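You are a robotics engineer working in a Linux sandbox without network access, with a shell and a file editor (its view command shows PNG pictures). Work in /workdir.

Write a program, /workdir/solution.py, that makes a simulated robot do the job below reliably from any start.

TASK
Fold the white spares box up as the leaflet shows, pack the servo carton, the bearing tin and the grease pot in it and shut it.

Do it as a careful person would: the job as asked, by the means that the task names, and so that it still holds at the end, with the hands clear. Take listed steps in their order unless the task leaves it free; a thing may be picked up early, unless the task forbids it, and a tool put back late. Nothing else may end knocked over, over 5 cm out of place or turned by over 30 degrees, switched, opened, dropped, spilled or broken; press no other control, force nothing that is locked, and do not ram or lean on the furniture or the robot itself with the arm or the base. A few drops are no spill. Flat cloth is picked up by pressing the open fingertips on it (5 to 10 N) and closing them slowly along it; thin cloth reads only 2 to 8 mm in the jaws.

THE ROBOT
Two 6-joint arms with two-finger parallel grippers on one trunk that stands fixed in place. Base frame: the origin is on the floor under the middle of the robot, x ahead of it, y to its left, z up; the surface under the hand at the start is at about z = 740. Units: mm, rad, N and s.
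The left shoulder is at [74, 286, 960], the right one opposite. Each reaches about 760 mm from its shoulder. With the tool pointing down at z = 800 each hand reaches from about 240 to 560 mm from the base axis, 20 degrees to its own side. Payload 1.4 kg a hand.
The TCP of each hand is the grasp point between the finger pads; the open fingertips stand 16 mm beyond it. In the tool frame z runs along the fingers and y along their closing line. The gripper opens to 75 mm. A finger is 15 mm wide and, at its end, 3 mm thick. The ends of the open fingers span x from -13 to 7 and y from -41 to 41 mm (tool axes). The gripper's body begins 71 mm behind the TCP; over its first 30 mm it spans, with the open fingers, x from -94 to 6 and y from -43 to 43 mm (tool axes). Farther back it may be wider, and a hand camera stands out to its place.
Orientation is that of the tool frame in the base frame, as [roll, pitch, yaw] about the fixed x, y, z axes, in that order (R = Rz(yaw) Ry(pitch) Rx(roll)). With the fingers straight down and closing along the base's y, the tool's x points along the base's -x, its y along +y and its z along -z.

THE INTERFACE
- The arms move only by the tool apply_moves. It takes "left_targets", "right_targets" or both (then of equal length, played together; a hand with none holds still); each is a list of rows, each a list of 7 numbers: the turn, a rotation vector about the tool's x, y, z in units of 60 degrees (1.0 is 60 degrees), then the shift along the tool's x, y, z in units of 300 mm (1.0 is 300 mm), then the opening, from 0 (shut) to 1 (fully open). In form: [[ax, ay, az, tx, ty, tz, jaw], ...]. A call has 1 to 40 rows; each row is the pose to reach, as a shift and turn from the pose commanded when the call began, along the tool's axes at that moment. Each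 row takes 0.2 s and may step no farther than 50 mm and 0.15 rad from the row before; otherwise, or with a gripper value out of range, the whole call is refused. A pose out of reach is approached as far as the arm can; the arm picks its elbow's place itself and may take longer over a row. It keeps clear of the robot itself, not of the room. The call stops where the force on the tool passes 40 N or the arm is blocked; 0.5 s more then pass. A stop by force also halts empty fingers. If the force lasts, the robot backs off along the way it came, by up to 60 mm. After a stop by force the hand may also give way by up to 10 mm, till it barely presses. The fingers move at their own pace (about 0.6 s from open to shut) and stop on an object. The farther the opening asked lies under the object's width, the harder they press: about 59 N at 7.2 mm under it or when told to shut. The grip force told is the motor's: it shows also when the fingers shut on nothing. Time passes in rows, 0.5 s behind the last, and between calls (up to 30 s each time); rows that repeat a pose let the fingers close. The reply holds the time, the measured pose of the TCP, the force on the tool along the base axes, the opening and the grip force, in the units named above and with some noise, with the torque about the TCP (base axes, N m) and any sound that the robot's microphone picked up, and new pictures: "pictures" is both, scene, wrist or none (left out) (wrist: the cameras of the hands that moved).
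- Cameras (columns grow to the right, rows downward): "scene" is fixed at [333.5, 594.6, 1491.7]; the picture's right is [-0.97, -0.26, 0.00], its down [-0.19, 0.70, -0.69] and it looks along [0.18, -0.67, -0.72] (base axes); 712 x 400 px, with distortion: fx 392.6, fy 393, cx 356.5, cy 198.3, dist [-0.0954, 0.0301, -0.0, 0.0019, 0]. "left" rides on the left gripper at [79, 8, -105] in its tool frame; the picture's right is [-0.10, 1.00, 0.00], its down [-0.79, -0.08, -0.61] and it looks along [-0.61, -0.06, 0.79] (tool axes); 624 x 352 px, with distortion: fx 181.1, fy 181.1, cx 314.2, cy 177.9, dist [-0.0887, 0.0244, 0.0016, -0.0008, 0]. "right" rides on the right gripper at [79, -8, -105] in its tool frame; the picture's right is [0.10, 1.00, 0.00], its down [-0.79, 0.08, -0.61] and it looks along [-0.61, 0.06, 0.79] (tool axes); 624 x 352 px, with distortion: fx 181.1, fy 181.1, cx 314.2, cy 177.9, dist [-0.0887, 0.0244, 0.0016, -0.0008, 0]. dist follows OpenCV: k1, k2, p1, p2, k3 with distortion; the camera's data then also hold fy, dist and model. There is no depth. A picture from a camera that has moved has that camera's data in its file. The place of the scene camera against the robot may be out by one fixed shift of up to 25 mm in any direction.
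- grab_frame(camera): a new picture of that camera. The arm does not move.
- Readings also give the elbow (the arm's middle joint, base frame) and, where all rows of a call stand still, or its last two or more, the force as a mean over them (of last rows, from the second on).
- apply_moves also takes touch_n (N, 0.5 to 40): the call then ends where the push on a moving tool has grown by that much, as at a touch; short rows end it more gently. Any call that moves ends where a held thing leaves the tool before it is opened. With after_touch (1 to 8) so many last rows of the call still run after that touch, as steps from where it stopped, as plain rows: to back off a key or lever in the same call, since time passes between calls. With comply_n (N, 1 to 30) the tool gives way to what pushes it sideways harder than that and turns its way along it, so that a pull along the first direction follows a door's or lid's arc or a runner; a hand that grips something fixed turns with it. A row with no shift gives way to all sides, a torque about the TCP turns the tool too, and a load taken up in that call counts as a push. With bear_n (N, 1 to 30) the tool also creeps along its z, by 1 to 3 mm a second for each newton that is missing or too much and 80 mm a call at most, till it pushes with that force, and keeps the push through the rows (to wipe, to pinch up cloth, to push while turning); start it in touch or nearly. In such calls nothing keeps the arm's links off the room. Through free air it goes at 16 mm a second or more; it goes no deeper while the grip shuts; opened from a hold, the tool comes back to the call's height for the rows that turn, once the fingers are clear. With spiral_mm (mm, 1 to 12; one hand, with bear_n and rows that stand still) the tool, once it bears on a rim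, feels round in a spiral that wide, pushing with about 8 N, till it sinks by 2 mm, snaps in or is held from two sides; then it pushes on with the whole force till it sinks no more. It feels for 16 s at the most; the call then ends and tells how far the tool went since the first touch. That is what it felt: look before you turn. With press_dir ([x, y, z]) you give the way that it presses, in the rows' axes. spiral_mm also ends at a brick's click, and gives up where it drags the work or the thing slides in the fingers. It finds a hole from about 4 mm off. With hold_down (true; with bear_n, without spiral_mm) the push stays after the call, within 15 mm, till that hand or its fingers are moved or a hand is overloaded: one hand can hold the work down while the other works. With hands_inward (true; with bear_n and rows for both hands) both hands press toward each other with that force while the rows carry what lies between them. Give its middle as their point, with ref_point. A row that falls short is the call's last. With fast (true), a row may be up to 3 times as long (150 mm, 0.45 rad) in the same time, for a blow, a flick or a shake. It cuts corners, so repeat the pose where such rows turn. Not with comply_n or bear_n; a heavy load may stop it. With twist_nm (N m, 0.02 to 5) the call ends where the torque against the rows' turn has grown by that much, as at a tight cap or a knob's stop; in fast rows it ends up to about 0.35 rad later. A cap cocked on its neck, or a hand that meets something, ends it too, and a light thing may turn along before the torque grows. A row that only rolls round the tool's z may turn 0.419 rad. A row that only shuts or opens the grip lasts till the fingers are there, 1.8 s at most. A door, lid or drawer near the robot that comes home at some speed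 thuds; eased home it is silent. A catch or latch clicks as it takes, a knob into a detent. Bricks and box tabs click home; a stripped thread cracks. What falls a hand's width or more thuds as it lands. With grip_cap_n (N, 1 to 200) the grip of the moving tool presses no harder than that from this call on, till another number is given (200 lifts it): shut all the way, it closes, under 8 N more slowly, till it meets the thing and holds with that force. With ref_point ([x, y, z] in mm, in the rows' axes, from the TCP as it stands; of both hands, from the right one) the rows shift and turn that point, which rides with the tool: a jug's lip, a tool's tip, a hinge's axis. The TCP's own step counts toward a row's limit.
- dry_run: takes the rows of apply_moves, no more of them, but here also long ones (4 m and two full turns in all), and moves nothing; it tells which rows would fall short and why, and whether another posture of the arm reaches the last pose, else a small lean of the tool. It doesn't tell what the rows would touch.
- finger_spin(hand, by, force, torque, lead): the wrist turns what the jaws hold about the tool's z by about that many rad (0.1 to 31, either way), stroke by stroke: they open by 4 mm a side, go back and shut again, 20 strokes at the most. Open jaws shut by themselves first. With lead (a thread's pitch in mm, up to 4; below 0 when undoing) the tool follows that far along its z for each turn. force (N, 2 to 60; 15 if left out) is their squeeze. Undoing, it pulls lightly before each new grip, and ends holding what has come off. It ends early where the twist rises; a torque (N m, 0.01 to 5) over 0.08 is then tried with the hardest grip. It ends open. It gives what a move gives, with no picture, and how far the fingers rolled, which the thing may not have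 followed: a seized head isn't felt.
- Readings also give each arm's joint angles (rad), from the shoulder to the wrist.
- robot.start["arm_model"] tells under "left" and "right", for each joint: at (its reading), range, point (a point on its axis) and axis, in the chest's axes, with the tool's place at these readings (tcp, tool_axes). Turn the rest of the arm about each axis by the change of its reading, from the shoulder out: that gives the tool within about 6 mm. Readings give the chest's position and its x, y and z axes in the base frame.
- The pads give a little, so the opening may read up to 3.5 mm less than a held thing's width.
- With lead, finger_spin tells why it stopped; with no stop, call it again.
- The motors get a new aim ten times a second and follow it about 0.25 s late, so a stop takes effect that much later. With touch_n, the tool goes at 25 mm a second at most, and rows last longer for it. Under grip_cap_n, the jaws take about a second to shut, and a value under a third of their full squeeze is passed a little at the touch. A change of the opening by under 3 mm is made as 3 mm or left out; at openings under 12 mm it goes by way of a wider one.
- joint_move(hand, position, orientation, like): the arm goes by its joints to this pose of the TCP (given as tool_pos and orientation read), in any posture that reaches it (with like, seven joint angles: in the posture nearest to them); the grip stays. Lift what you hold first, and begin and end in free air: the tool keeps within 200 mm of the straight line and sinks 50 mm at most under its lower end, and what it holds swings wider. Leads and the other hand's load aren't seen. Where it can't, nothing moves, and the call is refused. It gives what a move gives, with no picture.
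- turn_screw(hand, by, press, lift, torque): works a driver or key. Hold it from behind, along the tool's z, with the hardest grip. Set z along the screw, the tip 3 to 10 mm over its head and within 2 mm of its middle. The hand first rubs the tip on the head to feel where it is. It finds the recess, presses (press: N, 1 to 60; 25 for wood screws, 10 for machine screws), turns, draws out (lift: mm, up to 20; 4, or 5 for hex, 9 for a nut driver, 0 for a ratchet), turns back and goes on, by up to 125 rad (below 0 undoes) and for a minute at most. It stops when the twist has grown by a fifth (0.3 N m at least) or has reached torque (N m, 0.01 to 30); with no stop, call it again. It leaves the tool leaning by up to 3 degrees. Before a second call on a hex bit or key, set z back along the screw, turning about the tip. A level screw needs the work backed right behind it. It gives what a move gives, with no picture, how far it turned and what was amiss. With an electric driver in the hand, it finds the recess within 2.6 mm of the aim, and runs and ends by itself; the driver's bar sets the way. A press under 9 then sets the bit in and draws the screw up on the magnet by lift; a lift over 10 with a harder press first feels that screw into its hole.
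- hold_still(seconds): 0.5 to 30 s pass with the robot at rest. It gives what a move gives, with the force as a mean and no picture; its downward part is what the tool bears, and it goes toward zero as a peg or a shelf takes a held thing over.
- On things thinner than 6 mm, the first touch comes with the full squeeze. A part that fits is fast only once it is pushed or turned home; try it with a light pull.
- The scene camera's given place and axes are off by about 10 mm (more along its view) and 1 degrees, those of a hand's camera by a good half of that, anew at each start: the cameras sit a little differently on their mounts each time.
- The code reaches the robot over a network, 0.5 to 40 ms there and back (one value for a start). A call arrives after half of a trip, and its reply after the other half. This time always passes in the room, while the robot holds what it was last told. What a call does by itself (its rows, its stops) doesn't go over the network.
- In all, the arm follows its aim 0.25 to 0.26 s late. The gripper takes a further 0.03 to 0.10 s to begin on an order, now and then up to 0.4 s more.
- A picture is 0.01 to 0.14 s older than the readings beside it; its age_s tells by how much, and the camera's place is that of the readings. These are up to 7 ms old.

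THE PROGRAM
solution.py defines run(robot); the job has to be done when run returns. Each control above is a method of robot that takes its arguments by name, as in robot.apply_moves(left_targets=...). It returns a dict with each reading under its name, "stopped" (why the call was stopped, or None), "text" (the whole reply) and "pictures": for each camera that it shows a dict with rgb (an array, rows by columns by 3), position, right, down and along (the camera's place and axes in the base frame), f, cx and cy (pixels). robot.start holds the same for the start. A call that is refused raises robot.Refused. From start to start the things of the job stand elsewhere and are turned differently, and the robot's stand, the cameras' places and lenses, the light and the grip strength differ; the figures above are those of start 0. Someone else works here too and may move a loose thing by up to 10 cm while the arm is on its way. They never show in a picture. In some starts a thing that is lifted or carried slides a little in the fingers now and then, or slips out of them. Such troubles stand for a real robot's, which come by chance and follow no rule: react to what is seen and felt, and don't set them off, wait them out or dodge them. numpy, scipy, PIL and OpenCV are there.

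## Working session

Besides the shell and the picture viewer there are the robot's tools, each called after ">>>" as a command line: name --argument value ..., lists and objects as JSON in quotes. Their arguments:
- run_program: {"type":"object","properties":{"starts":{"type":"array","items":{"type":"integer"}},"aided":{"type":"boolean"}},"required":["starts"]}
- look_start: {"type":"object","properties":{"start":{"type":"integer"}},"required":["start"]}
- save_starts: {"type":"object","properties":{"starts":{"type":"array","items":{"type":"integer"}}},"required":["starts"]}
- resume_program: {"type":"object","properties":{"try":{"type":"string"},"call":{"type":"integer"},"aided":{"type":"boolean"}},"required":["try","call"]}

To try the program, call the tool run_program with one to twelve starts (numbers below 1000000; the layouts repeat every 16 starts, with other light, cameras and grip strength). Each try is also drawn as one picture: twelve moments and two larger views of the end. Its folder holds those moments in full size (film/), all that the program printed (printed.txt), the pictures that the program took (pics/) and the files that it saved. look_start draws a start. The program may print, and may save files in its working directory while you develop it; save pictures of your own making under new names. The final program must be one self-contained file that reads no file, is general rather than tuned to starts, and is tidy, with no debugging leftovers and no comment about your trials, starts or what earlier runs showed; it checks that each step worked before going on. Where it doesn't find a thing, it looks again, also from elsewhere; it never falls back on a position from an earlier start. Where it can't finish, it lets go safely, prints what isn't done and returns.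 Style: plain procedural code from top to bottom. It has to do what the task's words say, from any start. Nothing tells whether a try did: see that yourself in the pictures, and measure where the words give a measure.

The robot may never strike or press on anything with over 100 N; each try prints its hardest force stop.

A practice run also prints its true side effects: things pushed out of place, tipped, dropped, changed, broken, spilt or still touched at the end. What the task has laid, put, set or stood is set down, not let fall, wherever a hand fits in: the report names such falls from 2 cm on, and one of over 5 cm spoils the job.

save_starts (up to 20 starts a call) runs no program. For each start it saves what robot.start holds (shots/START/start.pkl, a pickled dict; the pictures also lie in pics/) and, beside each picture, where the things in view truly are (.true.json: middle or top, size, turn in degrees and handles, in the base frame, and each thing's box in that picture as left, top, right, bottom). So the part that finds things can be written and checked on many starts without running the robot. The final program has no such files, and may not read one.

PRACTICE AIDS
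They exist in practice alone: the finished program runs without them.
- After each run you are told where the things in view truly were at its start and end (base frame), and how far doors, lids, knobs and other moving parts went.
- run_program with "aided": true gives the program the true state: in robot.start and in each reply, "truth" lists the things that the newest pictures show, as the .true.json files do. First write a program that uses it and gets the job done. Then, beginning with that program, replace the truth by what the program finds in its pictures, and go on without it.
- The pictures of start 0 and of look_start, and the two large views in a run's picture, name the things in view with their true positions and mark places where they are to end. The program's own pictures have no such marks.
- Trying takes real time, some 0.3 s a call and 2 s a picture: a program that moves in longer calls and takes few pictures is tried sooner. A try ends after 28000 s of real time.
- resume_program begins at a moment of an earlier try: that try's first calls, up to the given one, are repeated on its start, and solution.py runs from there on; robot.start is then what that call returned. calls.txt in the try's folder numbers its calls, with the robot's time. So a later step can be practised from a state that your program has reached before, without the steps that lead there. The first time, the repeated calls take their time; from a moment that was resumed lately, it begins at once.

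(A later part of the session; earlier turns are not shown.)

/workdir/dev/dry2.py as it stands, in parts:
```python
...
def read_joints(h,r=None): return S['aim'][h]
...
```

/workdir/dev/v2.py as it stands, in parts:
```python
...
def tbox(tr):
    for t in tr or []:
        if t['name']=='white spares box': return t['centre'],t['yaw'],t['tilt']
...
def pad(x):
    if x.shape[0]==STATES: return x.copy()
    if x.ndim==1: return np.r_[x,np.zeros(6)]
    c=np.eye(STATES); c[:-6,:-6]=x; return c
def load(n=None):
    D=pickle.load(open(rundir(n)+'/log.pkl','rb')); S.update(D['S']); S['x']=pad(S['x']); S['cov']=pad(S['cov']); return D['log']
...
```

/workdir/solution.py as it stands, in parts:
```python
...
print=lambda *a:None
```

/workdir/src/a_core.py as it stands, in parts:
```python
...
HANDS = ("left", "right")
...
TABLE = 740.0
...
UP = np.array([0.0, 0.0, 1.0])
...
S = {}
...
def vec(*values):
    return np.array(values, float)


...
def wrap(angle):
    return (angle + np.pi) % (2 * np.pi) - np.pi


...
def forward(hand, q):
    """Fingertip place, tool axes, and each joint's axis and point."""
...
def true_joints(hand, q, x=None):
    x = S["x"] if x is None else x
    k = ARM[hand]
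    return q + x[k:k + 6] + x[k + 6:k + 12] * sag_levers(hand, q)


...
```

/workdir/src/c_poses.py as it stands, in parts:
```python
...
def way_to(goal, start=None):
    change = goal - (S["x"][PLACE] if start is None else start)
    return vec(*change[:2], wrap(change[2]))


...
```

```bash
cd /workdir; for s in 16 18 19 24 26 27 30 31; do echo == $s; sed -n '/CK pack/,$p' runs/067_start$s/out.txt | grep -E "twisted|92,62|off|OBS|!!|TROU|slid|hooked|nipped" | cut -c1-170; done
```

```text
== 16
  hooked | box=365,-22,-95,0 lid=15 W-=2
  slid 441,-9,-2 | box=437,-26,-94,0 lid=20 W-=0
  twisted -2,-4,0 j2.3 -2,0,-2 j2.7 | box=439,-29,-92,0 flap=134 W+=97 W-=92
  92,62 4,-2,2 j2.3 2,1,0 j2.7 | box=435,-36,-95,0 lid=64
  off | box=439,-36,-95,0 flap=99 W+=87 W-=87
OBS t1045 537/1032 err 0,3,0 T-6 | 
OBS t1075 584/1085 err -1,4,0 T-6 | B=91
== 18
  hooked | B=39 box=372,-8,-92,0 lid=16 W-=2
  slid 441,-7,-2 | box=445,-9,-91,0 lid=24
  twisted 0,-5,0 j2.5 0,2,0 j2.3 | box=444,-16,-89,0 flap=138 W+=98 W-=92
  92,62 3,-1,3 j2.3 -1,-2,-2 j2.5 | box=440,-16,-92,0 lid=64
  off | flap=101 lid=57 W+=87 W-=87
OBS t1050 524/996 err 1,2,0 T-5 | 
OBS t1082 558/1084 err 2,1,-1 T-5 W+-3 | B=91
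== 19
  hooked | box=379,6,-89,0 lid=17 W+=2
  slid 429,11,-2 | box=440,5,-90,0 lid=21
  twisted -5,-2,0 j2.3 2,0,0 j2.4 | box=441,8,-90,0 flap=114 W+=91 W-=90
  92,62 -3,0,2 j2.3 -2,2,6 j2.4 | lid=66
  off | box=443,9,-90,0 flap=101 W+=87 W-=87
OBS t1083 536/1013 err -2,-3,-1 T-5 | 
OBS t1113 578/1040 err -1,-3,-1 T-5 | BE+=98 BE-=98
== 24
  hooked | box=384,-11,-92,0 lid=16 W-=2
  slid 442,-8,-2 | box=455,-12,-92,0 lid=20
  twisted -6,-6,3 j3.0 3,6,2 j3.0 | box=453,-22,-86,0 flap=104 lid=18 W+=92 W-=79
  92,62 3,3,13 j2.6 1,3,3 j2.2 | box=452,-26,-92,0 flap=122 lid=66 W-=90
  off | box=454,-25,-93,0 flap=102 W+=87 W-=87
OBS t1170 506/1019 err 2,-1,0 BE++10 T-10 I+3 BE-+11 | B=84 BE+=89 BE-=89
OBS t1201 569/1060 err 2,2,0 BE++7 T-9 BE-+8 | B=90 BE+=92 BE-=92
== 26
  hooked | box=362,-9,-93,0 lid=15 W-=2
  slid 442,-5,-2 | box=438,-11,-92,0 lid=21 W-=0
  twisted -7,4,2 j3.5 4,0,2 j3.8 | box=436,-9,-94,0 flap=93 lid=16 W+=83 W-=87
  92,62 -3,4,11 j2.9 -1,4,9 j3.5 | box=436,-12,-93,0 lid=62
  off | box=398,-14,-93,3
OBS t1052 634/1340 err -1,0,-1 BE++11 B-43 lid-28 flap+12 BE-+10 VIS! | BE+=87 BE-=89 box=458,-36,-85,0 flap=86 W+=50 W-=50
OBS t1072 644/1319 err -1,0,-1 BE++11 flap+12 BE-+10 VIS! | B=45 box=367,-9,-92,0 lid=32
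  nipped j2.6 | box=362,-10,-93,0 T=83
  slid 440,-6,-2 | box=434,-11,-92,0 lid=45
  twisted -1,-6,-6 j3.5 3,3,-1 j2.0 | box=429,-18,-88,0 flap=106 lid=51 W+=96 W-=85
  92,62 1,2,7 j2.6 -4,2,6 j2.0 | box=436,-13,-91,0 lid=66 W+=94
  off | box=437,-14,-91,0 flap=100 W+=89 W-=88
OBS t1127 494/994 err -1,1,-1 BE++6 B+17 BE-+7 VIS! | BE+=92 BE-=92
OBS t1157 551/1031 err -2,2,-1 BE++6 BE-+7 | 
== 27
  hooked | box=377,11,-89,0 lid=16 W+=2
  slid 442,14,5 | box=454,12,-90,0 lid=22
  twisted -3,5,2 j2.8 6,-1,2 j3.4 | box=455,10,-86,0 flap=96 lid=19 W+=92 W-=80
  92,62 -3,2,3 j2.2 -2,3,8 j3.4 | lid=66
  off | box=460,17,-83,0 W+=87
OBS t1061 547/1059 err 0,-5,0 T-5 BE-+8 BE++7 | BE+=89 BE-=89
OBS t1091 547/1061 err 1,-3,0 T-5 BE-+6 BE++5 | B=90 BE+=91 BE-=92
== 30
  hooked | lid=17
  slid 440,-6,-2 | box=433,-23,-94,0 lid=23
  twisted -1,0,1 j2.4 0,-1,-1 j2.6 | box=434,-24,-95,0 flap=136 lid=21 W+=94 W-=95
  92,62 6,0,6 j2.4 0,-1,-2 j2.9 | box=430,-32,-96,0 lid=64
  off | box=433,-34,-96,0 flap=101 lid=62 W+=87 W-=87
OBS t1003 533/1002 err 0,2,0 T-6 | B=88
OBS t1033 574/1074 err 0,3,0 T-6 | 
== 31
  hooked | box=366,-8,-92,0 lid=18
  slid 440,-2,-2 | box=435,-10,-92,0 lid=22
  twisted -5,-5,1 j2.9 4,4,1 j2.3 | box=433,-18,-88,0 flap=113 W+=94 W-=81
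  92,62 1,0,8 j2.9 0,5,3 j2.1 | flap=120 lid=66 W+=94 W-=87
  off | box=430,-15,-90,0 flap=101 W+=87
OBS t1051 541/1026 err 2,2,0 T-5 BE++5 BE-+5 | BE+=94 BE-=94
OBS t1081 588/1040 err 0,2,0 T-5 BE++5 BE-+6 | B=90 box=431,-14,-90,0
```

```bash
cd /workdir; sed -n 1,175p src/b_vision.py
```

```text
# ------------------------------------------------------------------ cameras

def camera_pose(shot, x):
    """Place and axes (columns: right, down, along) of a picture's camera, with its errors applied."""
    camera = shot["camera"]
    if camera == "scene":
        place = shot["position"] + x[SCENE:SCENE + 3]
        axes = rot(x[SCENE + 3:SCENE + 6]) @ np.array([shot["right"], shot["down"], shot["along"]]).T
        return place, axes
    k, j = ARM[camera] + 12, SHAKE[camera]
    tip, tool = forward(camera, true_joints(camera, shot["joints"][camera], x))[:2]
    tip, tool = tip + x[j:j + 3], rot(x[j + 3:j + 6]) @ tool
    place, axes = S["mount"][camera]
    return tip + tool @ (place + x[k:k + 3]), tool @ rot(x[k + 3:k + 6]) @ axes


def project(shot, pose, points):
    local = (points - pose[0]) @ pose[1]
    depth = np.maximum(local[..., 2], 1.0)
    u, v = local[..., 0] / depth, local[..., 1] / depth
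    k1, k2, p1, p2, k3 = shot.get("dist", np.zeros(5))
    r = np.minimum(u * u + v * v, 9.0)
    gain = 1 + r * (k1 + r * (k2 + r * k3))
    return np.stack([shot["f"] * (u * gain + 2 * p1 * u * v + p2 * (r + 2 * u * u)) + shot["cx"],
                     shot.get("fy", shot["f"]) * (v * gain + p1 * (r + 2 * v * v) + 2 * p2 * u * v) + shot["cy"]], -1)


def in_front(pose, points):
    return unit(points - pose[0]) @ pose[1][:, 2] > 0.42


def sample(image, pixels, border=cv2.BORDER_REPLICATE):
    pixels = pixels.astype(np.float32)
    return cv2.remap(image, pixels[..., 0], pixels[..., 1], cv2.INTER_LINEAR, borderMode=border)


def corners(xs, ys, zs):
    return np.array([(x, y, z) for x in xs for y in ys for z in zs], float)


def arm_parts(hand, q, jaw):
    """Convex pieces of an arm, each as its corners."""
    tip, tool, _, joints = forward(hand, true_joints(hand, q))
    parts = [corners((-94, 8), (-52, 52), (-78, -120)), corners((-76, -12), (-32, 32), (-120, -215)),
             corners((-20, 105), (-22, 22), (-125, -165))]
    for side in (-1, 1):
        parts.append(np.vstack([corners((back, 7), side * (jaw / 2 + vec(0, thick)), (-height,))
                                for height, back, thick in ((0, -5, 2), (10, -13, 3), (75, -94, 24), (87, -94, 24))]))
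    cube = corners(*[(-42, 42)] * 3)
    links = [np.vstack([joints[i] + cube, joints[i + 1] + cube]) for i in (1, 2, 3)]
    return [tip + part @ tool.T for part in parts] + links


def robot_mask(shot):
    """Nonzero where a picture shows the arms."""
    mask, pose = np.zeros(shot["rgb"].shape[:2], np.uint8), camera_pose(shot, S["x"])
    for hand in HANDS:
        for part in arm_parts(hand, shot["joints"][hand], shot["jaws"][hand]):
            cloud = np.vstack([(f * part[:, None] + (1 - f) * part).reshape(-1, 3) for f in (0.25, 0.5)])
            cloud = cloud[in_front(pose, cloud) & (np.linalg.norm(cloud - pose[0], axis=1) > 62)]
            if len(cloud) > 2:
                cv2.fillConvexPoly(mask, cv2.convexHull(project(shot, pose, cloud).astype(np.int32)), 1)
    return cv2.dilate(mask, np.ones((7, 7)))


def develop(shot):
    shot["smooth"] = cv2.GaussianBlur(shot["rgb"].astype(np.float32), (0, 0), 0.7)
    shot["level"] = np.log(shot["smooth"] @ vec(0, 0.35, 0.65).astype(np.float32) + 15)
    shot["robot"] = robot_mask(shot)
    return shot


def snap(camera):
    """Take a picture, once the hands have stopped swaying."""
    readings = S["reply"] = S["robot"].hold_still(seconds=0.5)
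    reply = S["robot"].grab_frame(camera=camera)
    shot = dict(reply["pictures"][camera], camera=camera, joints={hand: read_joints(hand, readings) for hand in HANDS},
                jaws={hand: readings[hand + "_opening"] for hand in HANDS})
    if camera != "scene" and camera not in S["mount"]:
        tip, tool = read_pose(camera, readings)
        axes = Rotation.from_matrix(np.array([shot["right"], shot["down"], shot["along"]]).T).as_matrix()
        S["mount"][camera] = (tool.T @ (shot["position"] - tip), tool.T @ axes)
    note("snap", reply, shot)  #D
    return develop(shot)


# ------------------------------------------------- following the card's edges

def edge_points(spacing=5.0):
    """Points along every panel's edges: panel, place, way along the edge, and the crease it lies on (or -1)."""
    found = []
    for index, (name, (parent, _, _, outline)) in enumerate(PANELS.items()):
        joined = {other: other for other in PANELS if PANELS[other][0] == name} | ({parent: name} if parent else {})
        for a, b in zip(outline, np.roll(outline, -1, 0)):
            length = np.linalg.norm(b - a)
            count = int((length - 4) / spacing)
            for i in range(count):
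                place = a + (b - a) * (2 + (i + 0.5) / count * (length - 4)) / length
                on = [crease for other, crease in joined.items()
                      if cv2.pointPolygonTest(PANELS[other][3].astype(np.float32), tuple(place), True) > -0.5]
                if not on or on[0] in CREASES:
                    found.append((index, vec(*place, 0), vec(*(b - a) / length, 0), CREASES.index(on[0]) if on else -1))
    return [np.array(column) for column in zip(*found)]


def panel_borders():
    """Per panel, lines (a, b, c) with a x + b y + c > 0 inside it."""
    borders = np.tile(vec(0, 0, 1), (len(PANELS), 6, 1))
    for lines, (_, _, _, outline) in zip(borders, PANELS.values()):
        inward = unit(np.roll(outline, -1, 0) - outline)[:, ::-1] * vec(-1, 1)
        lines[:len(outline)] = np.c_[inward, -(inward * outline).sum(1)]
    return borders


def lineage(name):
    """The creases that carry a panel."""
    return [] if name == "floor" else [name] * (name in CREASES) + lineage(PANELS[name][0])


EDGE_PANEL, EDGE_PLACE, EDGE_WAY, EDGE_CREASE = edge_points()
BORDERS = panel_borders()
CHAINS = {"front": "inner", "back": "lid"}
SWINGS = {"front": (0, 1.65), "back": (0, 1.6), "inner": (-0.7, 2.3), "lid": (0, 1.7)}
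CARRIES = np.array([[crease in lineage(name) for name in PANELS] for crease in CREASES])


def card_gap(origins, axes, eye, points):
    """Along each ray from the eye through a point: how far beyond the point the first card lies."""
    start, rays = np.einsum("pi,pij->pj", eye - origins, axes)[:, None], (points - eye) @ axes
    share = -start[..., 2] / np.where(np.abs(rays[..., 2]) < 1e-9, 1e-9, rays[..., 2])
    hits = start + share[..., None] * rays + UP
    inside = (hits @ BORDERS.transpose(0, 2, 1) > -0.5).all(2) & (share > 0)
    return (np.where(inside, share, 9).min(0) - 1) * np.linalg.norm(points - eye, axis=1)


def outline(shot, x, panels=True, pose=None):
    """The card's edges as a camera should see them (of all panels, or of those that are marked)."""
    frames, pose = panel_frames(x), pose or camera_pose(shot, x)
    origins, axes = (np.array(column) for column in zip(*frames.values()))
    cut = EDGE_CREASE < 0
    chosen = np.flatnonzero((cut | (np.abs(x[FOLD + EDGE_CREASE]) > 0.6)) & (np.ones(len(PANELS), bool) & panels)[EDGE_PANEL])
    panel, cut, turn = EDGE_PANEL[chosen], cut[chosen], axes[EDGE_PANEL[chosen]]
    height = np.einsum("ni,ni->n", pose[0] - origins[panel], turn[..., 2])
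    points = origins[panel] + np.einsum("nij,nj->ni", turn, EDGE_PLACE[chosen] + np.outer(np.sign(height), UP * CARD / 2))
    ways = np.einsum("nij,nj->ni", turn, EDGE_WAY[chosen])
    outs = np.cross(ways, turn[..., 2])
    pixels = project(shot, pose, points)
    slope = np.stack([project(shot, pose, points + 0.1 * d) - pixels for d in np.eye(3)], -1) / 0.1
    along = np.einsum("nij,nj->ni", slope, ways)
    normals = unit(along[:, ::-1] * vec(1, -1))
    normals *= np.where(np.einsum("ni,nij,nj->n", normals, slope, outs) < 0, -1, 1)[:, None]
    gains = np.einsum("ni,nij->nj", normals, slope)
    rows, columns = shot["level"].shape
    keep = in_front(pose, points) & (pixels > 3).all(1) & (pixels < vec(columns - 4, rows - 4)).all(1)
    keep &= sample(shot["robot"], pixels[None])[0] == 0
    keep &= card_gap(origins, axes, pose[0], points) > -3
    rim = np.einsum("ni,ni->n", unit(pose[0] - points), outs) > 0.25
    flat = (turn[:, 2, 2] > 0.7) & (height > 0) & (card_gap(origins, axes, pose[0], points + 4 * outs) > 500)
    view = {"panels": panel, "points": points, "pixels": pixels, "normals": normals, "gains": gains,
            "falls": cut & (rim | flat), "weights": np.minimum(1.0, np.linalg.norm(along, axis=1) * 1.25) * np.where(cut, 1, 0.3)}
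    return {key: value[keep] for key, value in view.items()} | {"frames": frames, "pose": pose}


def edge_jacobian(shot, x, view):
    """How far each edge point moves across its edge (px) for a change of each state."""
    points, gains, camera = view["points"], view["gains"], shot["camera"]
    jac = np.zeros((len(points), STATES))

    def turning(pivot):
        return np.cross(points - pivot, gains)

    jac[:, BOX:BOX + 3], jac[:, BOX + 3:BOX + 6] = gains, turning(box_frame(x)[0])
    for i, name in enumerate(CREASES):
```

```bash
cd /workdir; sed -n '/CK ready/,/CK slide/p' runs/067_start28/out.txt | cut -c1-170; cat runs/067_start23/out.txt | cut -c1-150
```

```text
CK ready 74
  shut w54.5 in-11.6 F-2,2,27 | box=385,46,16,0
  up w28.1 | box=387,46,16,0 S+=6
OBS t128 575/620 err 3,2,0  | box=385,47,16,0
  shut w53.7 in-13.5 F0,1,27 | box=387,47,16,0
  up w46.1 | box=386,47,15,0 S+=50
OBS t151 507/668 err 3,2,0 S++49 VIS! | box=384,47,15,0 S+=21
CK fold up side wall 1 100
CK slide the box back 100
  measure s True False 239 270 276,179,-12
plan 116,548 ['370,30,20', '396,30,20', '385,-60,0', '367,0,-90']
  measure l True True 187 188 296,177,-13
  measure r True True 253 276 295,180,-13
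  measure l False False 116 130 302,172,-12
  measure r False False 194 206 300,173,-13
gauge 10,-12,-1 at 300,173,-13
  seen grease pot 353,-116 err -14,-9  e0.5
  seen bearing tin 469,-279 err -16,-5  e0.6
  seen servo carton 468,-94 err -14,-7 0 e2.4
  seen bearing tin 464,-282 err -21,-8  e0.3
  grasp bearing tin 46.5 -1.3 -5,-4,-5
  seen grease pot 352,-112 err -14,-4  e0.8
  grasp grease pot 37.5 0.3 -5,-2,-4
  seen servo carton 472,-87 err -10,-1 0 e1.5
  grasp servo carton 41.5 -0.7 -4,-1,-5
  seen grease pot 367,-317 err -13,-4  e1.0
  seen bearing tin 473,-314 err -15,-3  e0.5
  seen servo carton 535,-264 err -13,-5 -1 e1.5
  measure l False False 185 185 300,172,-13
  measure r False False 258 283 300,174,-13
  measure l False False 15 237 377,28,21
  measure l True False 191 200 275,57,-9
  measure r False False 199 239 274,61,-8
  measure l False False 17 235 382,36,23
  measure l True False 191 206 285,51,-4
  measure r False False 231 245 285,53,-4
  measure l False False 39 252 338,38,10
  measure l True False 226 240 303,42,1
  measure r False False 256 259 303,44,1
  measure l False False 243 251 330,32,8
  measure r False False 263 269 329,34,8
  measure l False False 240 242 343,29,12
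  measure r False False 267 268 342,30,12
EXC Trouble('could not move the flat box to where the hands reach it') [('job', 2131), ('get_ready', 2013), ('settle_blank', 1225)]
at exc | box=347,44,13,0
END wall 293 cpu 13 clock 149 B=0 BE+=0 BE-=0 flap=0 F=0 FE+=0 FE-=0 I=0 lid=0 S+=0 S-=0 T=0 W+=0 W-=0
```

```bash
cd /workdir; sed -n 175,400p src/b_vision.py
```

```text
    for i, name in enumerate(CREASES):
        parent, point, way, _ = PANELS[name]
        origin, axes = view["frames"][parent]
        hinge = axes @ vec(way[1], -way[0], 0)
        jac[:, FOLD + i] = turning(origin + axes @ vec(*point, 0)) @ hinge * CARRIES[i, view["panels"]]
    eye = view["pose"][0]
    if camera == "scene":
        jac[:, SCENE:SCENE + 3], jac[:, SCENE + 3:SCENE + 6] = -gains, -turning(eye)
    else:
        k, j, q = ARM[camera], SHAKE[camera], shot["joints"][camera]
        tip, tool, axes, pivots = forward(camera, true_joints(camera, q, x))
        jac[:, k:k + 6] = -np.stack([turning(pivot) @ axis for axis, pivot in zip(axes, pivots)], 1)
        jac[:, k + 6:k + 12] = jac[:, k:k + 6] * sag_levers(camera, q)
        jac[:, k + 12:k + 15], jac[:, k + 15:k + 18] = -gains @ tool, -turning(eye) @ tool
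        jac[:, j:j + 3], jac[:, j + 3:j + 6] = -gains, -turning(tip)
    return jac


def edge_peaks(shot, view, reach):
    """Per edge point, at half-pixel steps across it: the fall in brightness, and how sure an edge lies there."""
    if not len(view["points"]):
        return np.zeros((2, 0, 4 * reach + 1))
    normals = view["normals"][:, None]
    line = view["pixels"][:, None] + np.arange(-reach - 1, reach + 1.1, 0.5)[:, None] * normals
    levels = np.array([sample(shot["level"], line + aside * normals[..., ::-1] * vec(1, -1)) for aside in (-2, 0, 2)])
    falls = levels[..., :-4] - levels[..., 4:]
    fall = falls.mean(0)
    fall = np.where(view["falls"][:, None], fall, np.abs(fall))
    peaks = (fall >= np.roll(fall, 1, 1)) & (fall > np.roll(fall, -1, 1))
    return fall, peaks * np.clip((fall - falls.std(0) - 0.03) / 0.12, 0, 1)


def evidence(shot, view, reach, blur):
    """Per edge point and offset: positive near a lone edge, negative where there is none."""
    margin = int(4 * blur)
    peaks = edge_peaks(shot, view, reach + margin)[1]
    near = np.minimum(gaussian_filter1d(peaks, 2 * blur, 1) * 5 * blur, 1)
    around = np.minimum(gaussian_filter1d(near, 6 * blur, 1), 1)
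    return ((near - 0.6 * around - 0.12) * view["weights"][:, None])[:, 2 * margin:-2 * margin]


def search(shots, x, cov, panels):
    """Sample the loose states for the place at which most edges of these panels match."""
    free = PLACE + [FOLD + i for i in range(len(CREASES)) if cov[FOLD + i, FOLD + i] > 0.03 ** 2 and panels[CARRIES[i]].any()]
    spread = np.minimum(np.sqrt(np.diag(cov))[free], [20, 20] + [0.14] * (len(free) - 2))
    x, chance, centre, width = x.copy(), np.random.default_rng(1), x[free], 1.3 * spread
    for blur in (3.5, 2.5, 1.8, 1.2):
        views = [outline(shot, x, panels) for shot in shots]
        table = np.vstack([evidence(shot, view, 40, blur) for shot, view in zip(shots, views)]).astype(np.float32)
        jac = np.vstack([edge_jacobian(shot, x, view)[:, free] for shot, view in zip(shots, views)]).astype(np.float32)
        tries = chance.normal(size=(2500, len(free))) * width
        for _ in range(2):
            steps = np.clip(80.5 + 2 * tries.astype(np.float32) @ jac.T, 0, 160).astype(np.int32)
            scores = table[np.arange(len(table)), steps].sum(1) - (((x[free] + tries - centre) / spread) ** 2).sum(1)
            elite = tries[np.argsort(-scores)[:40]]
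            width = 0.5 * elite.std(0) + 0.04 * spread
            tries = np.vstack([elite, np.repeat(elite, 20, 0) + chance.normal(size=(800, len(free))) * width])
        x[free] += elite[0]
        width = np.maximum(2 * width, 0.25 * spread)
    return x


def scan(shots, x, chain, spreads, panels):
    """Swing a chain of creases through their likely angles and keep those at which these panels' edges match best."""
    poses, masked = [camera_pose(shot, x) for shot in shots], []
    for shot, pose in zip(shots, poses):
        taken, others = np.zeros_like(shot["robot"]), outline(shot, x, ~CARRIES[chain[0]], pose)
        for pixel in others["pixels"][edge_peaks(shot, others, 2)[1].max(1, initial=0) > 0.4]:
            cv2.circle(taken, np.round(pixel).astype(int), 2, 1, -1)
        masked.append(dict(shot, robot=shot["robot"] | taken))
    centre, x, scores = S["x"][FOLD + chain], x.copy(), []
    reach, step, blur = (4, 0.035, 1.3) if len(chain) == 1 else (3, 0.055, 1.8)
    ranges = [np.arange(*np.clip(middle + reach * spread * vec(-1, 1), *SWINGS.get(CREASES[i], (0, 2.3))), step)
              for i, middle, spread in zip(chain, centre, spreads)]
    angles = np.stack(np.meshgrid(*ranges), -1).reshape(-1, len(chain))
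    for x[FOLD + chain] in angles:
        scores.append(sum(evidence(shot, outline(shot, x, panels, pose), 0, blur).sum() for shot, pose in zip(masked, poses)))
    x[FOLD + chain] = angles[np.argmax(np.array(scores) - 0.5 * (((angles - centre) / spreads) ** 2).sum(1))]
    return x


def refine(shots, x, prior, cov, limits):
    """The filter's update, begun at a state near the truth: (state, covariance, matched points, points)."""
    known = np.linalg.inv(cov)
    for limit in limits:
        views = [outline(shot, x) for shot in shots]
        jac = np.vstack([edge_jacobian(shot, x, view) for shot, view in zip(shots, views)])
        fall, peaks = (np.vstack(part) for part in zip(*[edge_peaks(shot, view, limit + 1) for shot, view in zip(shots, views)]))
        reach = np.clip(2 + 2.5 * np.sqrt(np.einsum("ni,ij,nj->n", jac, cov, jac)), 2.5, limit)
        offsets, rows = np.arange(-limit - 1, limit + 1.1, 0.5), np.arange(len(jac))
        score = peaks * (1 + np.clip(fall, 0, 1)) * (1 - 0.4 * (offsets / reach[:, None]) ** 2) * (np.abs(offsets) <= reach[:, None])
        best = np.argmax(score[:, 1:-1], 1) + 1
        before, peak, after = (fall[rows, best + i] for i in (-1, 0, 1))
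        offsets = offsets[best] + np.clip(0.25 * (before - after) / np.minimum(before - 2 * peak + after, -1e-6), -0.25, 0.25)
        sure = peaks[rows, best] * (score[rows, best] > 0.2) * np.concatenate([view["weights"] for view in views])
        change = np.zeros(STATES)
        for _ in range(5):
            weights = sure / (1 + ((offsets - jac @ change) / (0.35 * reach)) ** 2) ** 2 / (0.5 + 0.1 * reach) ** 2
            after = np.linalg.inv(known + jac.T @ (weights[:, None] * jac))
            change = after @ (jac.T @ (weights * offsets) + known @ (prior - x))
        x = x + change
    good = (sure > 0) & (np.abs(offsets - jac @ change) < 1.0)
    return x, (after + after.T) / 2, int(good.sum()), len(good)


def belief():
    """The filter's estimate, with new errors for the next pictures."""
    x, cov, first = S["x"].copy(), S["cov"].copy(), SHAKE["left"]
    x[first:], cov[first:], cov[:, first:] = 0, 0, 0
    cov[first:, first:] = np.diag(np.square([0.8, 0.8, 0.8, 0.004, 0.004, 0.004] * 2))
    return x, cov


def fit(shots, place=None):
    """Find the box and its loose folds in pictures: (state, covariance, matched points, points)."""
    prior, cov = belief()
    x, spreads = prior.copy(), np.sqrt(np.diag(cov))[FOLD:FOLD + len(CREASES)]
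    if place is not None:
        x[PLACE] = place
    loose = np.flatnonzero(spreads > np.radians(9))
    x = search(shots, x, cov, ~CARRIES[loose].any(0))
    left = list(loose)
    while left:
        chain = np.array(left[:1] + [i for i in left if CREASES[i] == CHAINS.get(CREASES[left[0]])])
        left = [i for i in left if i not in chain]
        x = scan(shots, x, chain, spreads[chain], CARRIES[chain[0]])
        if len(chain) > 1 or (CARRIES[chain[0]] & CARRIES[left].any(0)).any():
            x = search(shots, x, cov, CARRIES[chain[0]] | ~CARRIES[left].any(0))
    prior[FOLD + loose] = x[FOLD + loose]
    return refine(shots, x, prior, cov, (5, 4, 3, 3))


def loosen(index, spread, value=None):
    """Tell the filter that a state may have changed (and what it is likely to be now)."""
    S["cov"][index, index] += spread ** 2
    if value is not None:
        S["x"][index] = value


def loosen_box(shift, degrees):
    for index, spread in zip(PLACE, (shift, shift, np.radians(degrees))):
        loosen(index, spread)


def expect(name, degrees, spread):
    loosen(FOLD + CREASES.index(name), np.radians(spread), np.radians(degrees))


def know(name, degrees, spread=2):
    """Tell the filter a fold that other panels hold in place."""
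    index = FOLD + CREASES.index(name)
    S["cov"][index], S["cov"][:, index] = 0, 0
    expect(name, degrees, spread)


# ------------------------------------------------- finding things on the table

def top_view(shot, xs, ys):
    """The picture as seen from above, black where the arms hide the table; rows run along x, columns along y."""
    grid = np.stack([*np.meshgrid(xs, ys, indexing="ij"), np.full((len(xs), len(ys)), TABLE + CARD)], -1)
    pose = camera_pose(shot, S["x"])
    pixels = np.where(in_front(pose, grid)[..., None], project(shot, pose, grid), -9)
    return sample(shot["smooth"] * (shot["robot"] == 0)[..., None], pixels, cv2.BORDER_CONSTANT)


def whiteness(shot):
    """Per cell of the table: 1 for white card, -1 for the brown top, 0 for what is dark or hidden."""
    view = top_view(shot, TABLE_XS, TABLE_YS)
    warm, bright = (view[..., 0] - view[..., 2]) / (view[..., 0] + view[..., 2] + 1), view[..., 0] > 55
    middle = bright & (np.abs(TABLE_XS - 450) < 200)[:, None] & (np.abs(TABLE_YS - 50) < 400)
    if middle.sum() < 500:
        raise Trouble("the table is not in view")
    split = np.percentile(warm[middle], (4, 85)).mean()
    return (np.clip((split - warm) / 0.05, -1, 1) * bright).astype(np.float32)


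def footprint(place, eye=None):
    """The cells round the box's middle that it covers, seen from above or from an eye."""
    x, shape = S["x"].copy(), np.zeros((181, 181), np.uint8)
    x[PLACE] = place
    for name, (origin, axes) in panel_frames(x).items():
        points = origin + PANELS[name][3] @ axes[:, :2].T
        if eye is not None:
            points = eye + (points - eye) * (eye[2] - TABLE - CARD) / np.maximum(eye[2] - points[:, 2:], 40)
        cv2.fillPoly(shape, [np.round(((points[:, :2] - place[:2])[:, ::-1] / CELL + 90) * 16).astype(np.int32)], 1, shift=4)
    return cv2.morphologyEx(shape, cv2.MORPH_CLOSE, np.ones((3, 3)))


def find_box(shot, turns):
    """Search the whole table for the box, turned by one of these angles (degrees): its likeliest place."""
    card, eye, best = whiteness(shot), camera_pose(shot, S["x"])[0], (-1.0, None)
    for turn in turns:
        place = S["x"][PLACE] + vec(0, 0, np.radians(turn))
        shape = footprint(place, eye)
        rim = shape - cv2.erode(shape, np.ones((11, 11)))
        ring = cv2.dilate(shape, np.ones((11, 11))) - shape
        pattern = (0.3 * shape / shape.sum() + 0.25 * rim / rim.sum() - 0.45 * ring / ring.sum()).astype(np.float32)
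        _, score, _, (j, i) = cv2.minMaxLoc(cv2.matchTemplate(card, pattern, cv2.TM_CCORR))
        if score > best[0]:
            best = (score, vec(TABLE_XS[i + 90], TABLE_YS[j + 90], place[2]))
    return best[1]


def free_depth(shot):
    """How far from the robot the leaflet's foot stands: the nearest large white thing beyond the box."""
    card = (whiteness(shot) > 0.3).astype(np.uint8)
    i, j = np.searchsorted(TABLE_XS, S["x"][BOX]), np.searchsorted(TABLE_YS, S["x"][BOX + 1])
    card[i - 90:i + 91, j - 90:j + 91] &= 1 - cv2.dilate(footprint(S["x"][PLACE]), np.ones((7, 7)))
    card[(TABLE_XS < S["x"][BOX] + 100)[:, None] | (np.abs(TABLE_YS - 100) > 250)] = 0
    stats = cv2.connectedComponentsWithStats(card)[2][1:]
    return TABLE_XS[stats[stats[:, cv2.CC_STAT_AREA] > 400, cv2.CC_STAT_TOP].min(initial=len(TABLE_XS) - 1)]


def learn_white(shot):
    """Take a camera's colour cast from the flat blank."""
    origin, axes = box_frame()
    points = origin + corners(range(-70, 71, 20), range(-160, 250, 20), (CARD,)) @ axes.T
    pixels = project(shot, camera_pose(shot, S["x"]), points)[None]
    colours = sample(shot["smooth"], pixels)[sample(1 - shot["robot"], pixels, cv2.BORDER_CONSTANT) > 0]
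    S["white"][shot["camera"]] = np.median(colours, 0) / 200


def part_colour(shot, name):
    """Where a picture has the colour of a part."""
    red, green, blue = np.moveaxis(np.log(shot["smooth"] / S["white"][shot["camera"]] + 12), -1, 0)
    if name == "bearing tin":
```

```bash
cd /workdir/dev; cat v2.py | head -40; python v2.py 67_start28 | head -30
```

```text
# loads src/*.py into this namespace + helpers for logged runs
import sys,pickle,glob,os,time
import numpy as np,cv2
np.set_printoptions(precision=1,suppress=True,linewidth=170)
for _f in sorted(glob.glob('/workdir/src/[a-y]_*.py')): exec(compile(open(_f).read(),_f,'exec'))
note=lambda *a,**k:None
NAMES={'left side':'side-','right side':'side+','left front ear':'front ear-','right front ear':'front ear+','left back ear':'back ear-','right back ear':'back ear+','front wall':'front','wall top':'top','inner wall':'inner','back wall':'back','lid':'lid','lid flap':'flap','left lid wing':'wing-','right lid wing':'wing+'}
def tangles(tr): return {NAMES[t['name'][17:]]:t['now'] for t in tr or [] if 'now' in t and t['name'][17:] in NAMES}
def tbox(tr):
    for t in tr or []:
        if t['name']=='white spares box': return t['centre'],t['yaw'],t['tilt']
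def rundir(n=None):
    ds=sorted(glob.glob('/workdir/runs/*'),key=lambda d:int(os.path.basename(d).split('_')[0]))
    return ds[-1] if n in(None,'-') else [x for x in ds if str(n) in (os.path.basename(x).lstrip('0'),os.path.basename(x).lstrip('0').split('_')[0])][0]
def pad(x):
    if x.shape[0]==STATES: return x.copy()
    if x.ndim==1: return np.r_[x,np.zeros(6)]
    c=np.eye(STATES); c[:-6,:-6]=x; return c
def load(n=None):
    D=pickle.load(open(rundir(n)+'/log.pkl','rb')); S.update(D['S']); S['x']=pad(S['x']); S['cov']=pad(S['cov']); return D['log']
def shots(L):
    out=[]; last=None; ang={}
    for i,e in enumerate(L):
        if 'reply' in e and 'left_tool_pos' in e['reply']: last=e['reply']
        if 'reply' in e: ang.update(tangles(e['reply'].get('truth')))
        if e['kind']=='snap':
            s=dict(e['shot']); s.update(i=i,k=len(out),tag=e['tag'],x0=pad(e['x']),cov0=pad(e['cov']),truth=e['reply'].get('truth'),ang=dict(ang))
            if 'jaws' not in s: s['joints']={h:read_joints(h,last) for h in HANDS}; s['jaws']={h:last[h+'_opening'] for h in HANDS}
            s['x1']=None
            for f in L[i+1:i+5]:
                if f['kind']=='fit': s['x1']=pad(f['x']); break
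                if f['kind']!='snap': break
            out.append(s)
    return out
def dev(s):
    if 'level' not in s: S['x']=s['x0'].copy(); develop(s)
    return s
def draw(s,x=None,z=1,crop=None,gamma=.75,mask=False):
    dev(s); im=(255*(s['rgb']/255.)**gamma).astype(np.uint8)
    if mask: im[cv2.morphologyEx(s['robot'],cv2.MORPH_GRADIENT,np.ones((2,2)))>0]=(0,128,255)
| find: 0l 1r 2l 3r | clear: 4r 5r 6r 7r 8r | drag: 9l 10r 11l 12r 13l 14r 15l 16r | fold up side wall 1: 17l 18r 19l 20r | fold up side wall -1: 21l 22r 23l 24r | lift the edge of the front: 25l 26r 27l 28r | fold in the ears 1: 29l 30r | fold in the ears -1: 31l 32r 33l 34r 35l 36r 37l 38r 39l 40r 41l 42r 43l 44r | exc: 45l 46r 47s 
```

```bash
cd /workdir/dev; sed -n 40,80p v2.py; python v2.py 67_start28 19,20 o
```

```text
    if mask: im[cv2.morphologyEx(s['robot'],cv2.MORPH_GRADIENT,np.ones((2,2)))>0]=(0,128,255)
    im=cv2.resize(im,None,fx=z,fy=z,interpolation=cv2.INTER_CUBIC if z>1 else cv2.INTER_AREA)
    if x is not None:
        v=outline(s,x)
        for p,g in zip(v['pixels'],edge_peaks(s,v,1)[1].max(1,initial=0)>.2): cv2.circle(im,tuple(np.round(((p+.5)*z-.5)*16).astype(int)),12,(0,200,0) if g else (255,0,0),-1,shift=4)
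    if crop is not None: im=im[int(crop[1]*z):int(crop[3]*z),int(crop[0]*z):int(crop[2]*z)].copy()
    if s['camera']!='scene': im=im[::-1,::-1].copy()
    cv2.putText(im,'%s %s'%(s.get('k',''),s['tag'] or ''),(4,14),0,.45,(255,255,0),1)
    return im
def sheet(ims,cols,name='a'):
    h=max(i.shape[0] for i in ims); w=max(i.shape[1] for i in ims); rows=-(-len(ims)//cols)
    W=np.zeros((rows*h,cols*w,3),np.uint8)
    for k,i in enumerate(ims): W[k//cols*h:k//cols*h+i.shape[0],k%cols*w:k%cols*w+i.shape[1]]=i
    cv2.imwrite('/workdir/pics/%s.png'%name,W[...,::-1])
def boxcrop(s,w=200,h=170):
    c=project(s,camera_pose(s,s['x0']),box_frame(s['x0'])[0]+[0,0,40]); u=int(np.clip(c[0]-w/2,0,712-w)); v=int(np.clip(c[1]-h/2,0,400-h)); return (u,v,u+w,v+h)
def pic(s,x=None,z=1,mask=False):
    return draw(s,x,2*z,boxcrop(s,312,176),mask=mask) if s['camera']=='scene' else draw(s,x,z,mask=mask)
if __name__=='__main__':
    L=load(sys.argv[1]); SS=shots(L)
    if len(sys.argv)==2:
        t=None
        for s in SS: print(('| %s: '%s['tag'] if s['tag']!=t else '')+'%d%s'%(s['k'],s['camera'][0]),end=' '); t=s['tag']
        print(); sys.exit()
    sel=[s for part in sys.argv[2].split(',') for s in (eval('SS[%s]'%part) if ':' in part else [SS[int(part)]])]
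    opt=sys.argv[3] if len(sys.argv)>3 else ''
    if 's' in opt: sel=[s for s in sel if s['camera']=='scene']
    if 'w' in opt: sel=[s for s in sel if s['camera']!='scene']
    z=1.5 if 'b' in opt else .75
    sheet([pic(s,(s['x1'] if s['x1'] is not None else s['x0']) if 'o' in opt else None,z,'m' in opt) for s in sel],min(len(sel),2 if 'b' in opt else 3))
```

View /workdir/pics/a.png

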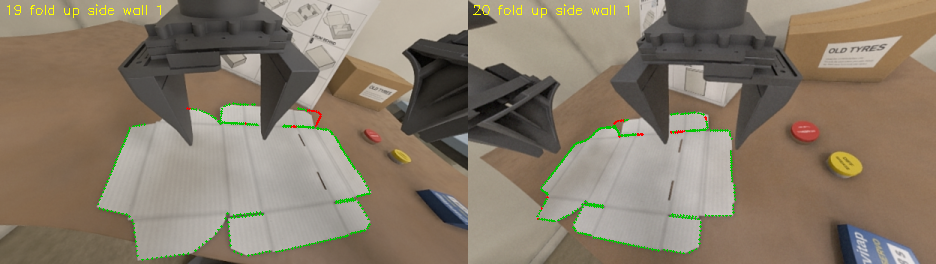

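```bash
cd /workdir/dev; cat > m2.py <<'E'
# m2.py RUN tagprefix first count : per move, hands' true tip (base), miss vs aim, force
from v2 import *
L=load(sys.argv[1]); i=0
for e in L:
    r=e.get('reply')
    if e['kind']!='move' or not (e['tag'] or '').startswith(sys.argv[2]): continue
    if int(sys.argv[3])<=i<int(sys.argv[3])+int(sys.argv[4]):
        S['x']=pad(e['x']); o='%d t%.0f'%(i,r['clock']); b=tbox(r.get('truth'))
        if b: o+=' box %.0f,%.0f,%.0f,%.0f'%(*b[0][:2],b[1],b[2])
        for h in HANDS:
            q=read_joints(h,r); t=forward(h,true_joints(h,q))[0]; a=forward(h,true_joints(h,e['aim'][h]))[0]
            f=lambda v:','.join('%d'%round(x) for x in v)
            o+=' | %s d%s F%s j%.0f'%(f(t-UP*TABLE),f(t-a),f(r[h+'_force']),r[h+'_opening'])
        print(o)
    i+=1
E
python m2.py 67_start23 drag 0 22
```

```text
0 t77 box 290,185,-12,0 | 349,365,159 d-1,0,-1 F-2,0,0 j75 | 352,62,164 d2,-3,4 F0,0,0 j75
1 t80 box 290,185,-12,0 | 398,356,109 d-1,-1,-1 F-1,0,0 j0 | 320,10,107 d0,0,-3 F2,2,0 j0
2 t83 box 290,185,-12,0 | 397,356,12 d-2,0,11 F-1,-1,16 j0 | 319,8,1 d-1,-2,0 F0,0,10 j0
3 t88 box 276,76,-8,0 | 363,243,11 d10,6,10 F3,4,11 j0 | 457,-95,-3 d-18,2,-4 F-6,1,6 j0
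4 t90 box 276,76,-8,0 | 353,238,110 d-1,1,0 F0,0,-1 j0 | 474,-97,105 d-1,0,-5 F0,0,0 j0
5 t91 box 276,76,-8,0 | 354,219,161 d-1,-1,1 F1,-1,-2 j74 | 355,-81,159 d0,-1,-1 F3,2,2 j75
6 t94 box 276,76,-8,0 | 357,249,110 d0,-2,0 F1,0,1 j0 | 305,-103,111 d-1,-2,1 F0,0,0 j0
7 t98 box 276,76,-8,0 | 356,250,13 d0,-1,12 F0,0,16 j0 | 304,-101,2 d-2,0,1 F0,-1,10 j0
8 t102 box 288,68,-3,0 | 355,243,12 d2,7,11 F1,5,16 j0 | 446,-105,-2 d-28,-8,-3 F-8,-3,6 j0
9 t103 box 288,68,-3,0 | 354,235,109 d1,-2,-1 F0,1,-2 j0 | 475,-98,107 d0,-1,-3 F2,1,0 j0
10 t105 box 288,68,-3,0 | 356,220,159 d0,0,-1 F0,0,-1 j75 | 354,-81,156 d-2,-1,-4 F3,2,0 j75
11 t108 box 288,68,-3,0 | 355,249,109 d2,0,-1 F0,-1,1 j0 | 326,-105,109 d1,0,-1 F4,4,0 j0
12 t111 box 288,68,-3,0 | 354,249,13 d1,0,12 F-1,-2,17 j0 | 324,-107,1 d-1,-2,0 F-1,0,8 j0
13 t115 box 308,59,1,0 | 357,242,13 d4,5,12 F0,6,15 j0 | 444,-105,-2 d-27,-7,-3 F-8,-3,7 j0
14 t117 box 307,58,1,0 | 352,238,110 d-1,1,0 F0,0,-1 j0 | 469,-99,108 d-2,-1,-2 F3,2,0 j0
15 t118 box 307,58,1,0 | 355,220,161 d-1,0,1 F0,0,-2 j75 | 354,-79,158 d-2,0,-2 F2,2,1 j75
16 t122 box 307,58,1,0 | 352,245,110 d-1,-1,0 F1,0,1 j0 | 340,-111,109 d-1,0,-1 F2,2,0 j0
17 t125 box 307,58,1,0 | 352,245,13 d-2,0,12 F-1,0,18 j0 | 339,-111,1 d-2,-1,0 F1,0,10 j0
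18 t129 box 335,48,9,0 | 355,236,13 d2,0,12 F-1,5,15 j0 | 451,-106,-3 d-5,-3,-4 F-6,-2,5 j0
19 t130 box 335,48,9,0 | 352,236,109 d-2,-1,-1 F-1,1,-1 j0 | 454,-105,107 d-2,-2,-3 F2,1,-1 j0
20 t132 box 335,48,9,0 | 354,220,159 d-2,0,-1 F0,0,-1 j75 | 353,-79,158 d-3,1,-2 F2,1,0 j75
21 t135 box 335,48,9,0 | 354,240,108 d-1,1,-2 F1,0,0 j0 | 363,-118,109 d-1,-1,-1 F2,2,0 j0
```

View /workdir/runs/067_start23/film.png

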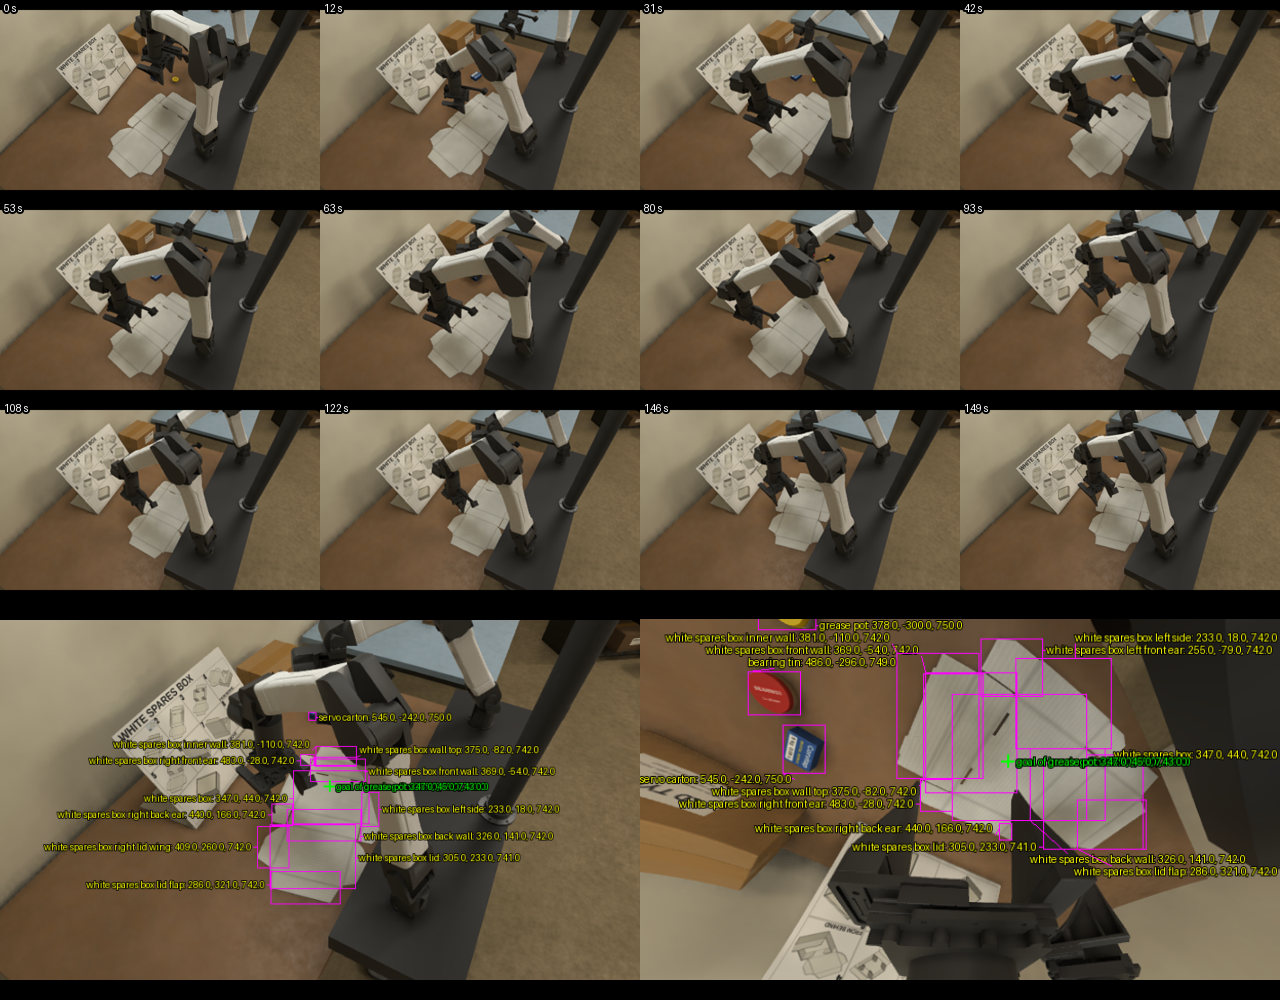

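```bash
cd /workdir/dev; cat > dr.py <<'E'
from v2 import *
for d in sorted(glob.glob('/workdir/runs/06[67]_*')):
    L=load(os.path.basename(d).lstrip('0')); M=[e for e in L if e['kind']=='move' and e['tag']=='drag']; o=os.path.basename(d)[2:]
    for a,b in zip(M,M[1:]):
        ra,rb=a['reply'],b['reply']; S['x']=pad(a['x'])
        z=[forward(h,true_joints(h,read_joints(h,ra)))[0][2]-TABLE for h in HANDS]; zb=[forward(h,true_joints(h,read_joints(h,rb)))[0][2]-TABLE for h in HANDS]
        if max(z)<20 and max(zb)<20:
            A,B=tbox(ra['truth']),tbox(rb['truth']); want=way_to(S['blank place']); got=vec(B[0][0]-A[0][0],B[0][1]-A[0][1],np.radians(B[1]-A[1])); got[2]=wrap(got[2])
            f=lambda v:','.join('%d'%round(x) for x in v)
            o+=' | z%s F%s>%s want %s miss %s'%(f(z),f([ra[h+'_force'][2] for h in HANDS]),f([rb[h+'_force'][2] for h in HANDS]),f(want*(1,1,57.3)),f((got-want)*(1,1,57.3)))
    print(o[:330])
E
python dr.py
```

```text
6_start10 | z3,3 F15,9>8,8 want 63,-110,-12 miss -8,15,1
6_start13 | z1,5 F9,9>6,8 want -74,-115,-13 miss 8,10,1
6_start15 | z5,3 F13,10>9,4 want 42,-155,2 miss -11,26,-2 | z4,2 F12,9>10,8 want 10,-27,2 miss -2,6,-1
6_start2 | z2,1 F8,10>10,6 want -69,16,40 miss 30,8,-11 | z3,0 F9,8>8,6 want -31,-13,11 miss 6,0,-3
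6_start3 | z3,1 F11,8>7,5 want 22,-221,-26 miss -7,27,2 | z2,1 F10,10>7,6 want 6,-27,-2 miss -3,3,0
6_start4 | z2,0 F10,10>8,5 want -31,31,44 miss 13,6,-10 | z2,0 F10,10>9,6 want -13,-8,9 miss 7,1,-3
6_start5 | z1,3 F10,11>6,6 want -82,59,5 miss 8,-6,-2
6_start9 | z3,2 F10,11>7,6 want -54,-151,31 miss 1,27,-9 | z1,1 F8,10>8,7 want -7,-22,9 miss 0,2,-1
7_start16 | z1,3 F8,10>7,8 want -40,50,-10 miss 8,-3,2
7_start17 | z2,1 F10,9>7,7 want -44,-90,20 miss 7,14,-4
7_start18 | z1,1 F9,10>9,6 want -74,15,40 miss 28,12,-9 | z2,1 F9,9>8,6 want -30,-16,10 miss 4,1,-4
7_start19 | z2,1 F12,9>7,5 want 17,-222,-26 miss -5,28,2 | z1,1 F8,8>6,5 want 3,-28,-2 miss -1,1,-1
7_start22 | z3,5 F10,8>4,7 want -92,-197,-7 miss 13,22,-1 | z2,4 F8,10>6,8 want -12,-19,1 miss 3,4,0
7_start23 | z12,1 F16,10>11,6 want 70,-144,33 miss -84,35,-29 | z13,2 F16,10>16,6 want 96,-31,28 miss -84,23,-23 | z13,1 F17,8>15,7 want 85,-23,24 miss -65,14,-20 | z13,1 F18,10>15,5 want 67,-14,19 miss -39,4,-11 | z14,0 F17,9>17,6 want 41,-4,12 miss -29,0,-8
7_start24 | z2,1 F10,8>6,6 want 2,-71,-15 miss -1,8,1
7_start26 | z3,3 F12,9>8,6 want 63,-110,-12 miss -9,16,2 | z3,2 F10,11>9,6 want 9,-16,-1 miss 0,2,0
7_start27 | z3,0 F11,7>8,6 want -21,-280,-6 miss -2,33,1 | z2,0 F10,8>7,7 want -2,-30,-1 miss -1,3,0
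7_start28 | z14,3 F14,10>12,8 want -69,-80,24 miss 17,12,-8 | z13,4 F15,10>14,8 want -11,-11,8 miss 9,4,-5
7_start30 | z1,3 F11,11>7,8 want -41,-44,10 miss 7,11,-2
7_start31 | z5,3 F14,8>9,6 want 61,-156,1 miss -23,33,-3 | z4,2 F12,10>9,8 want 22,-33,3 miss -3,4,-1
```

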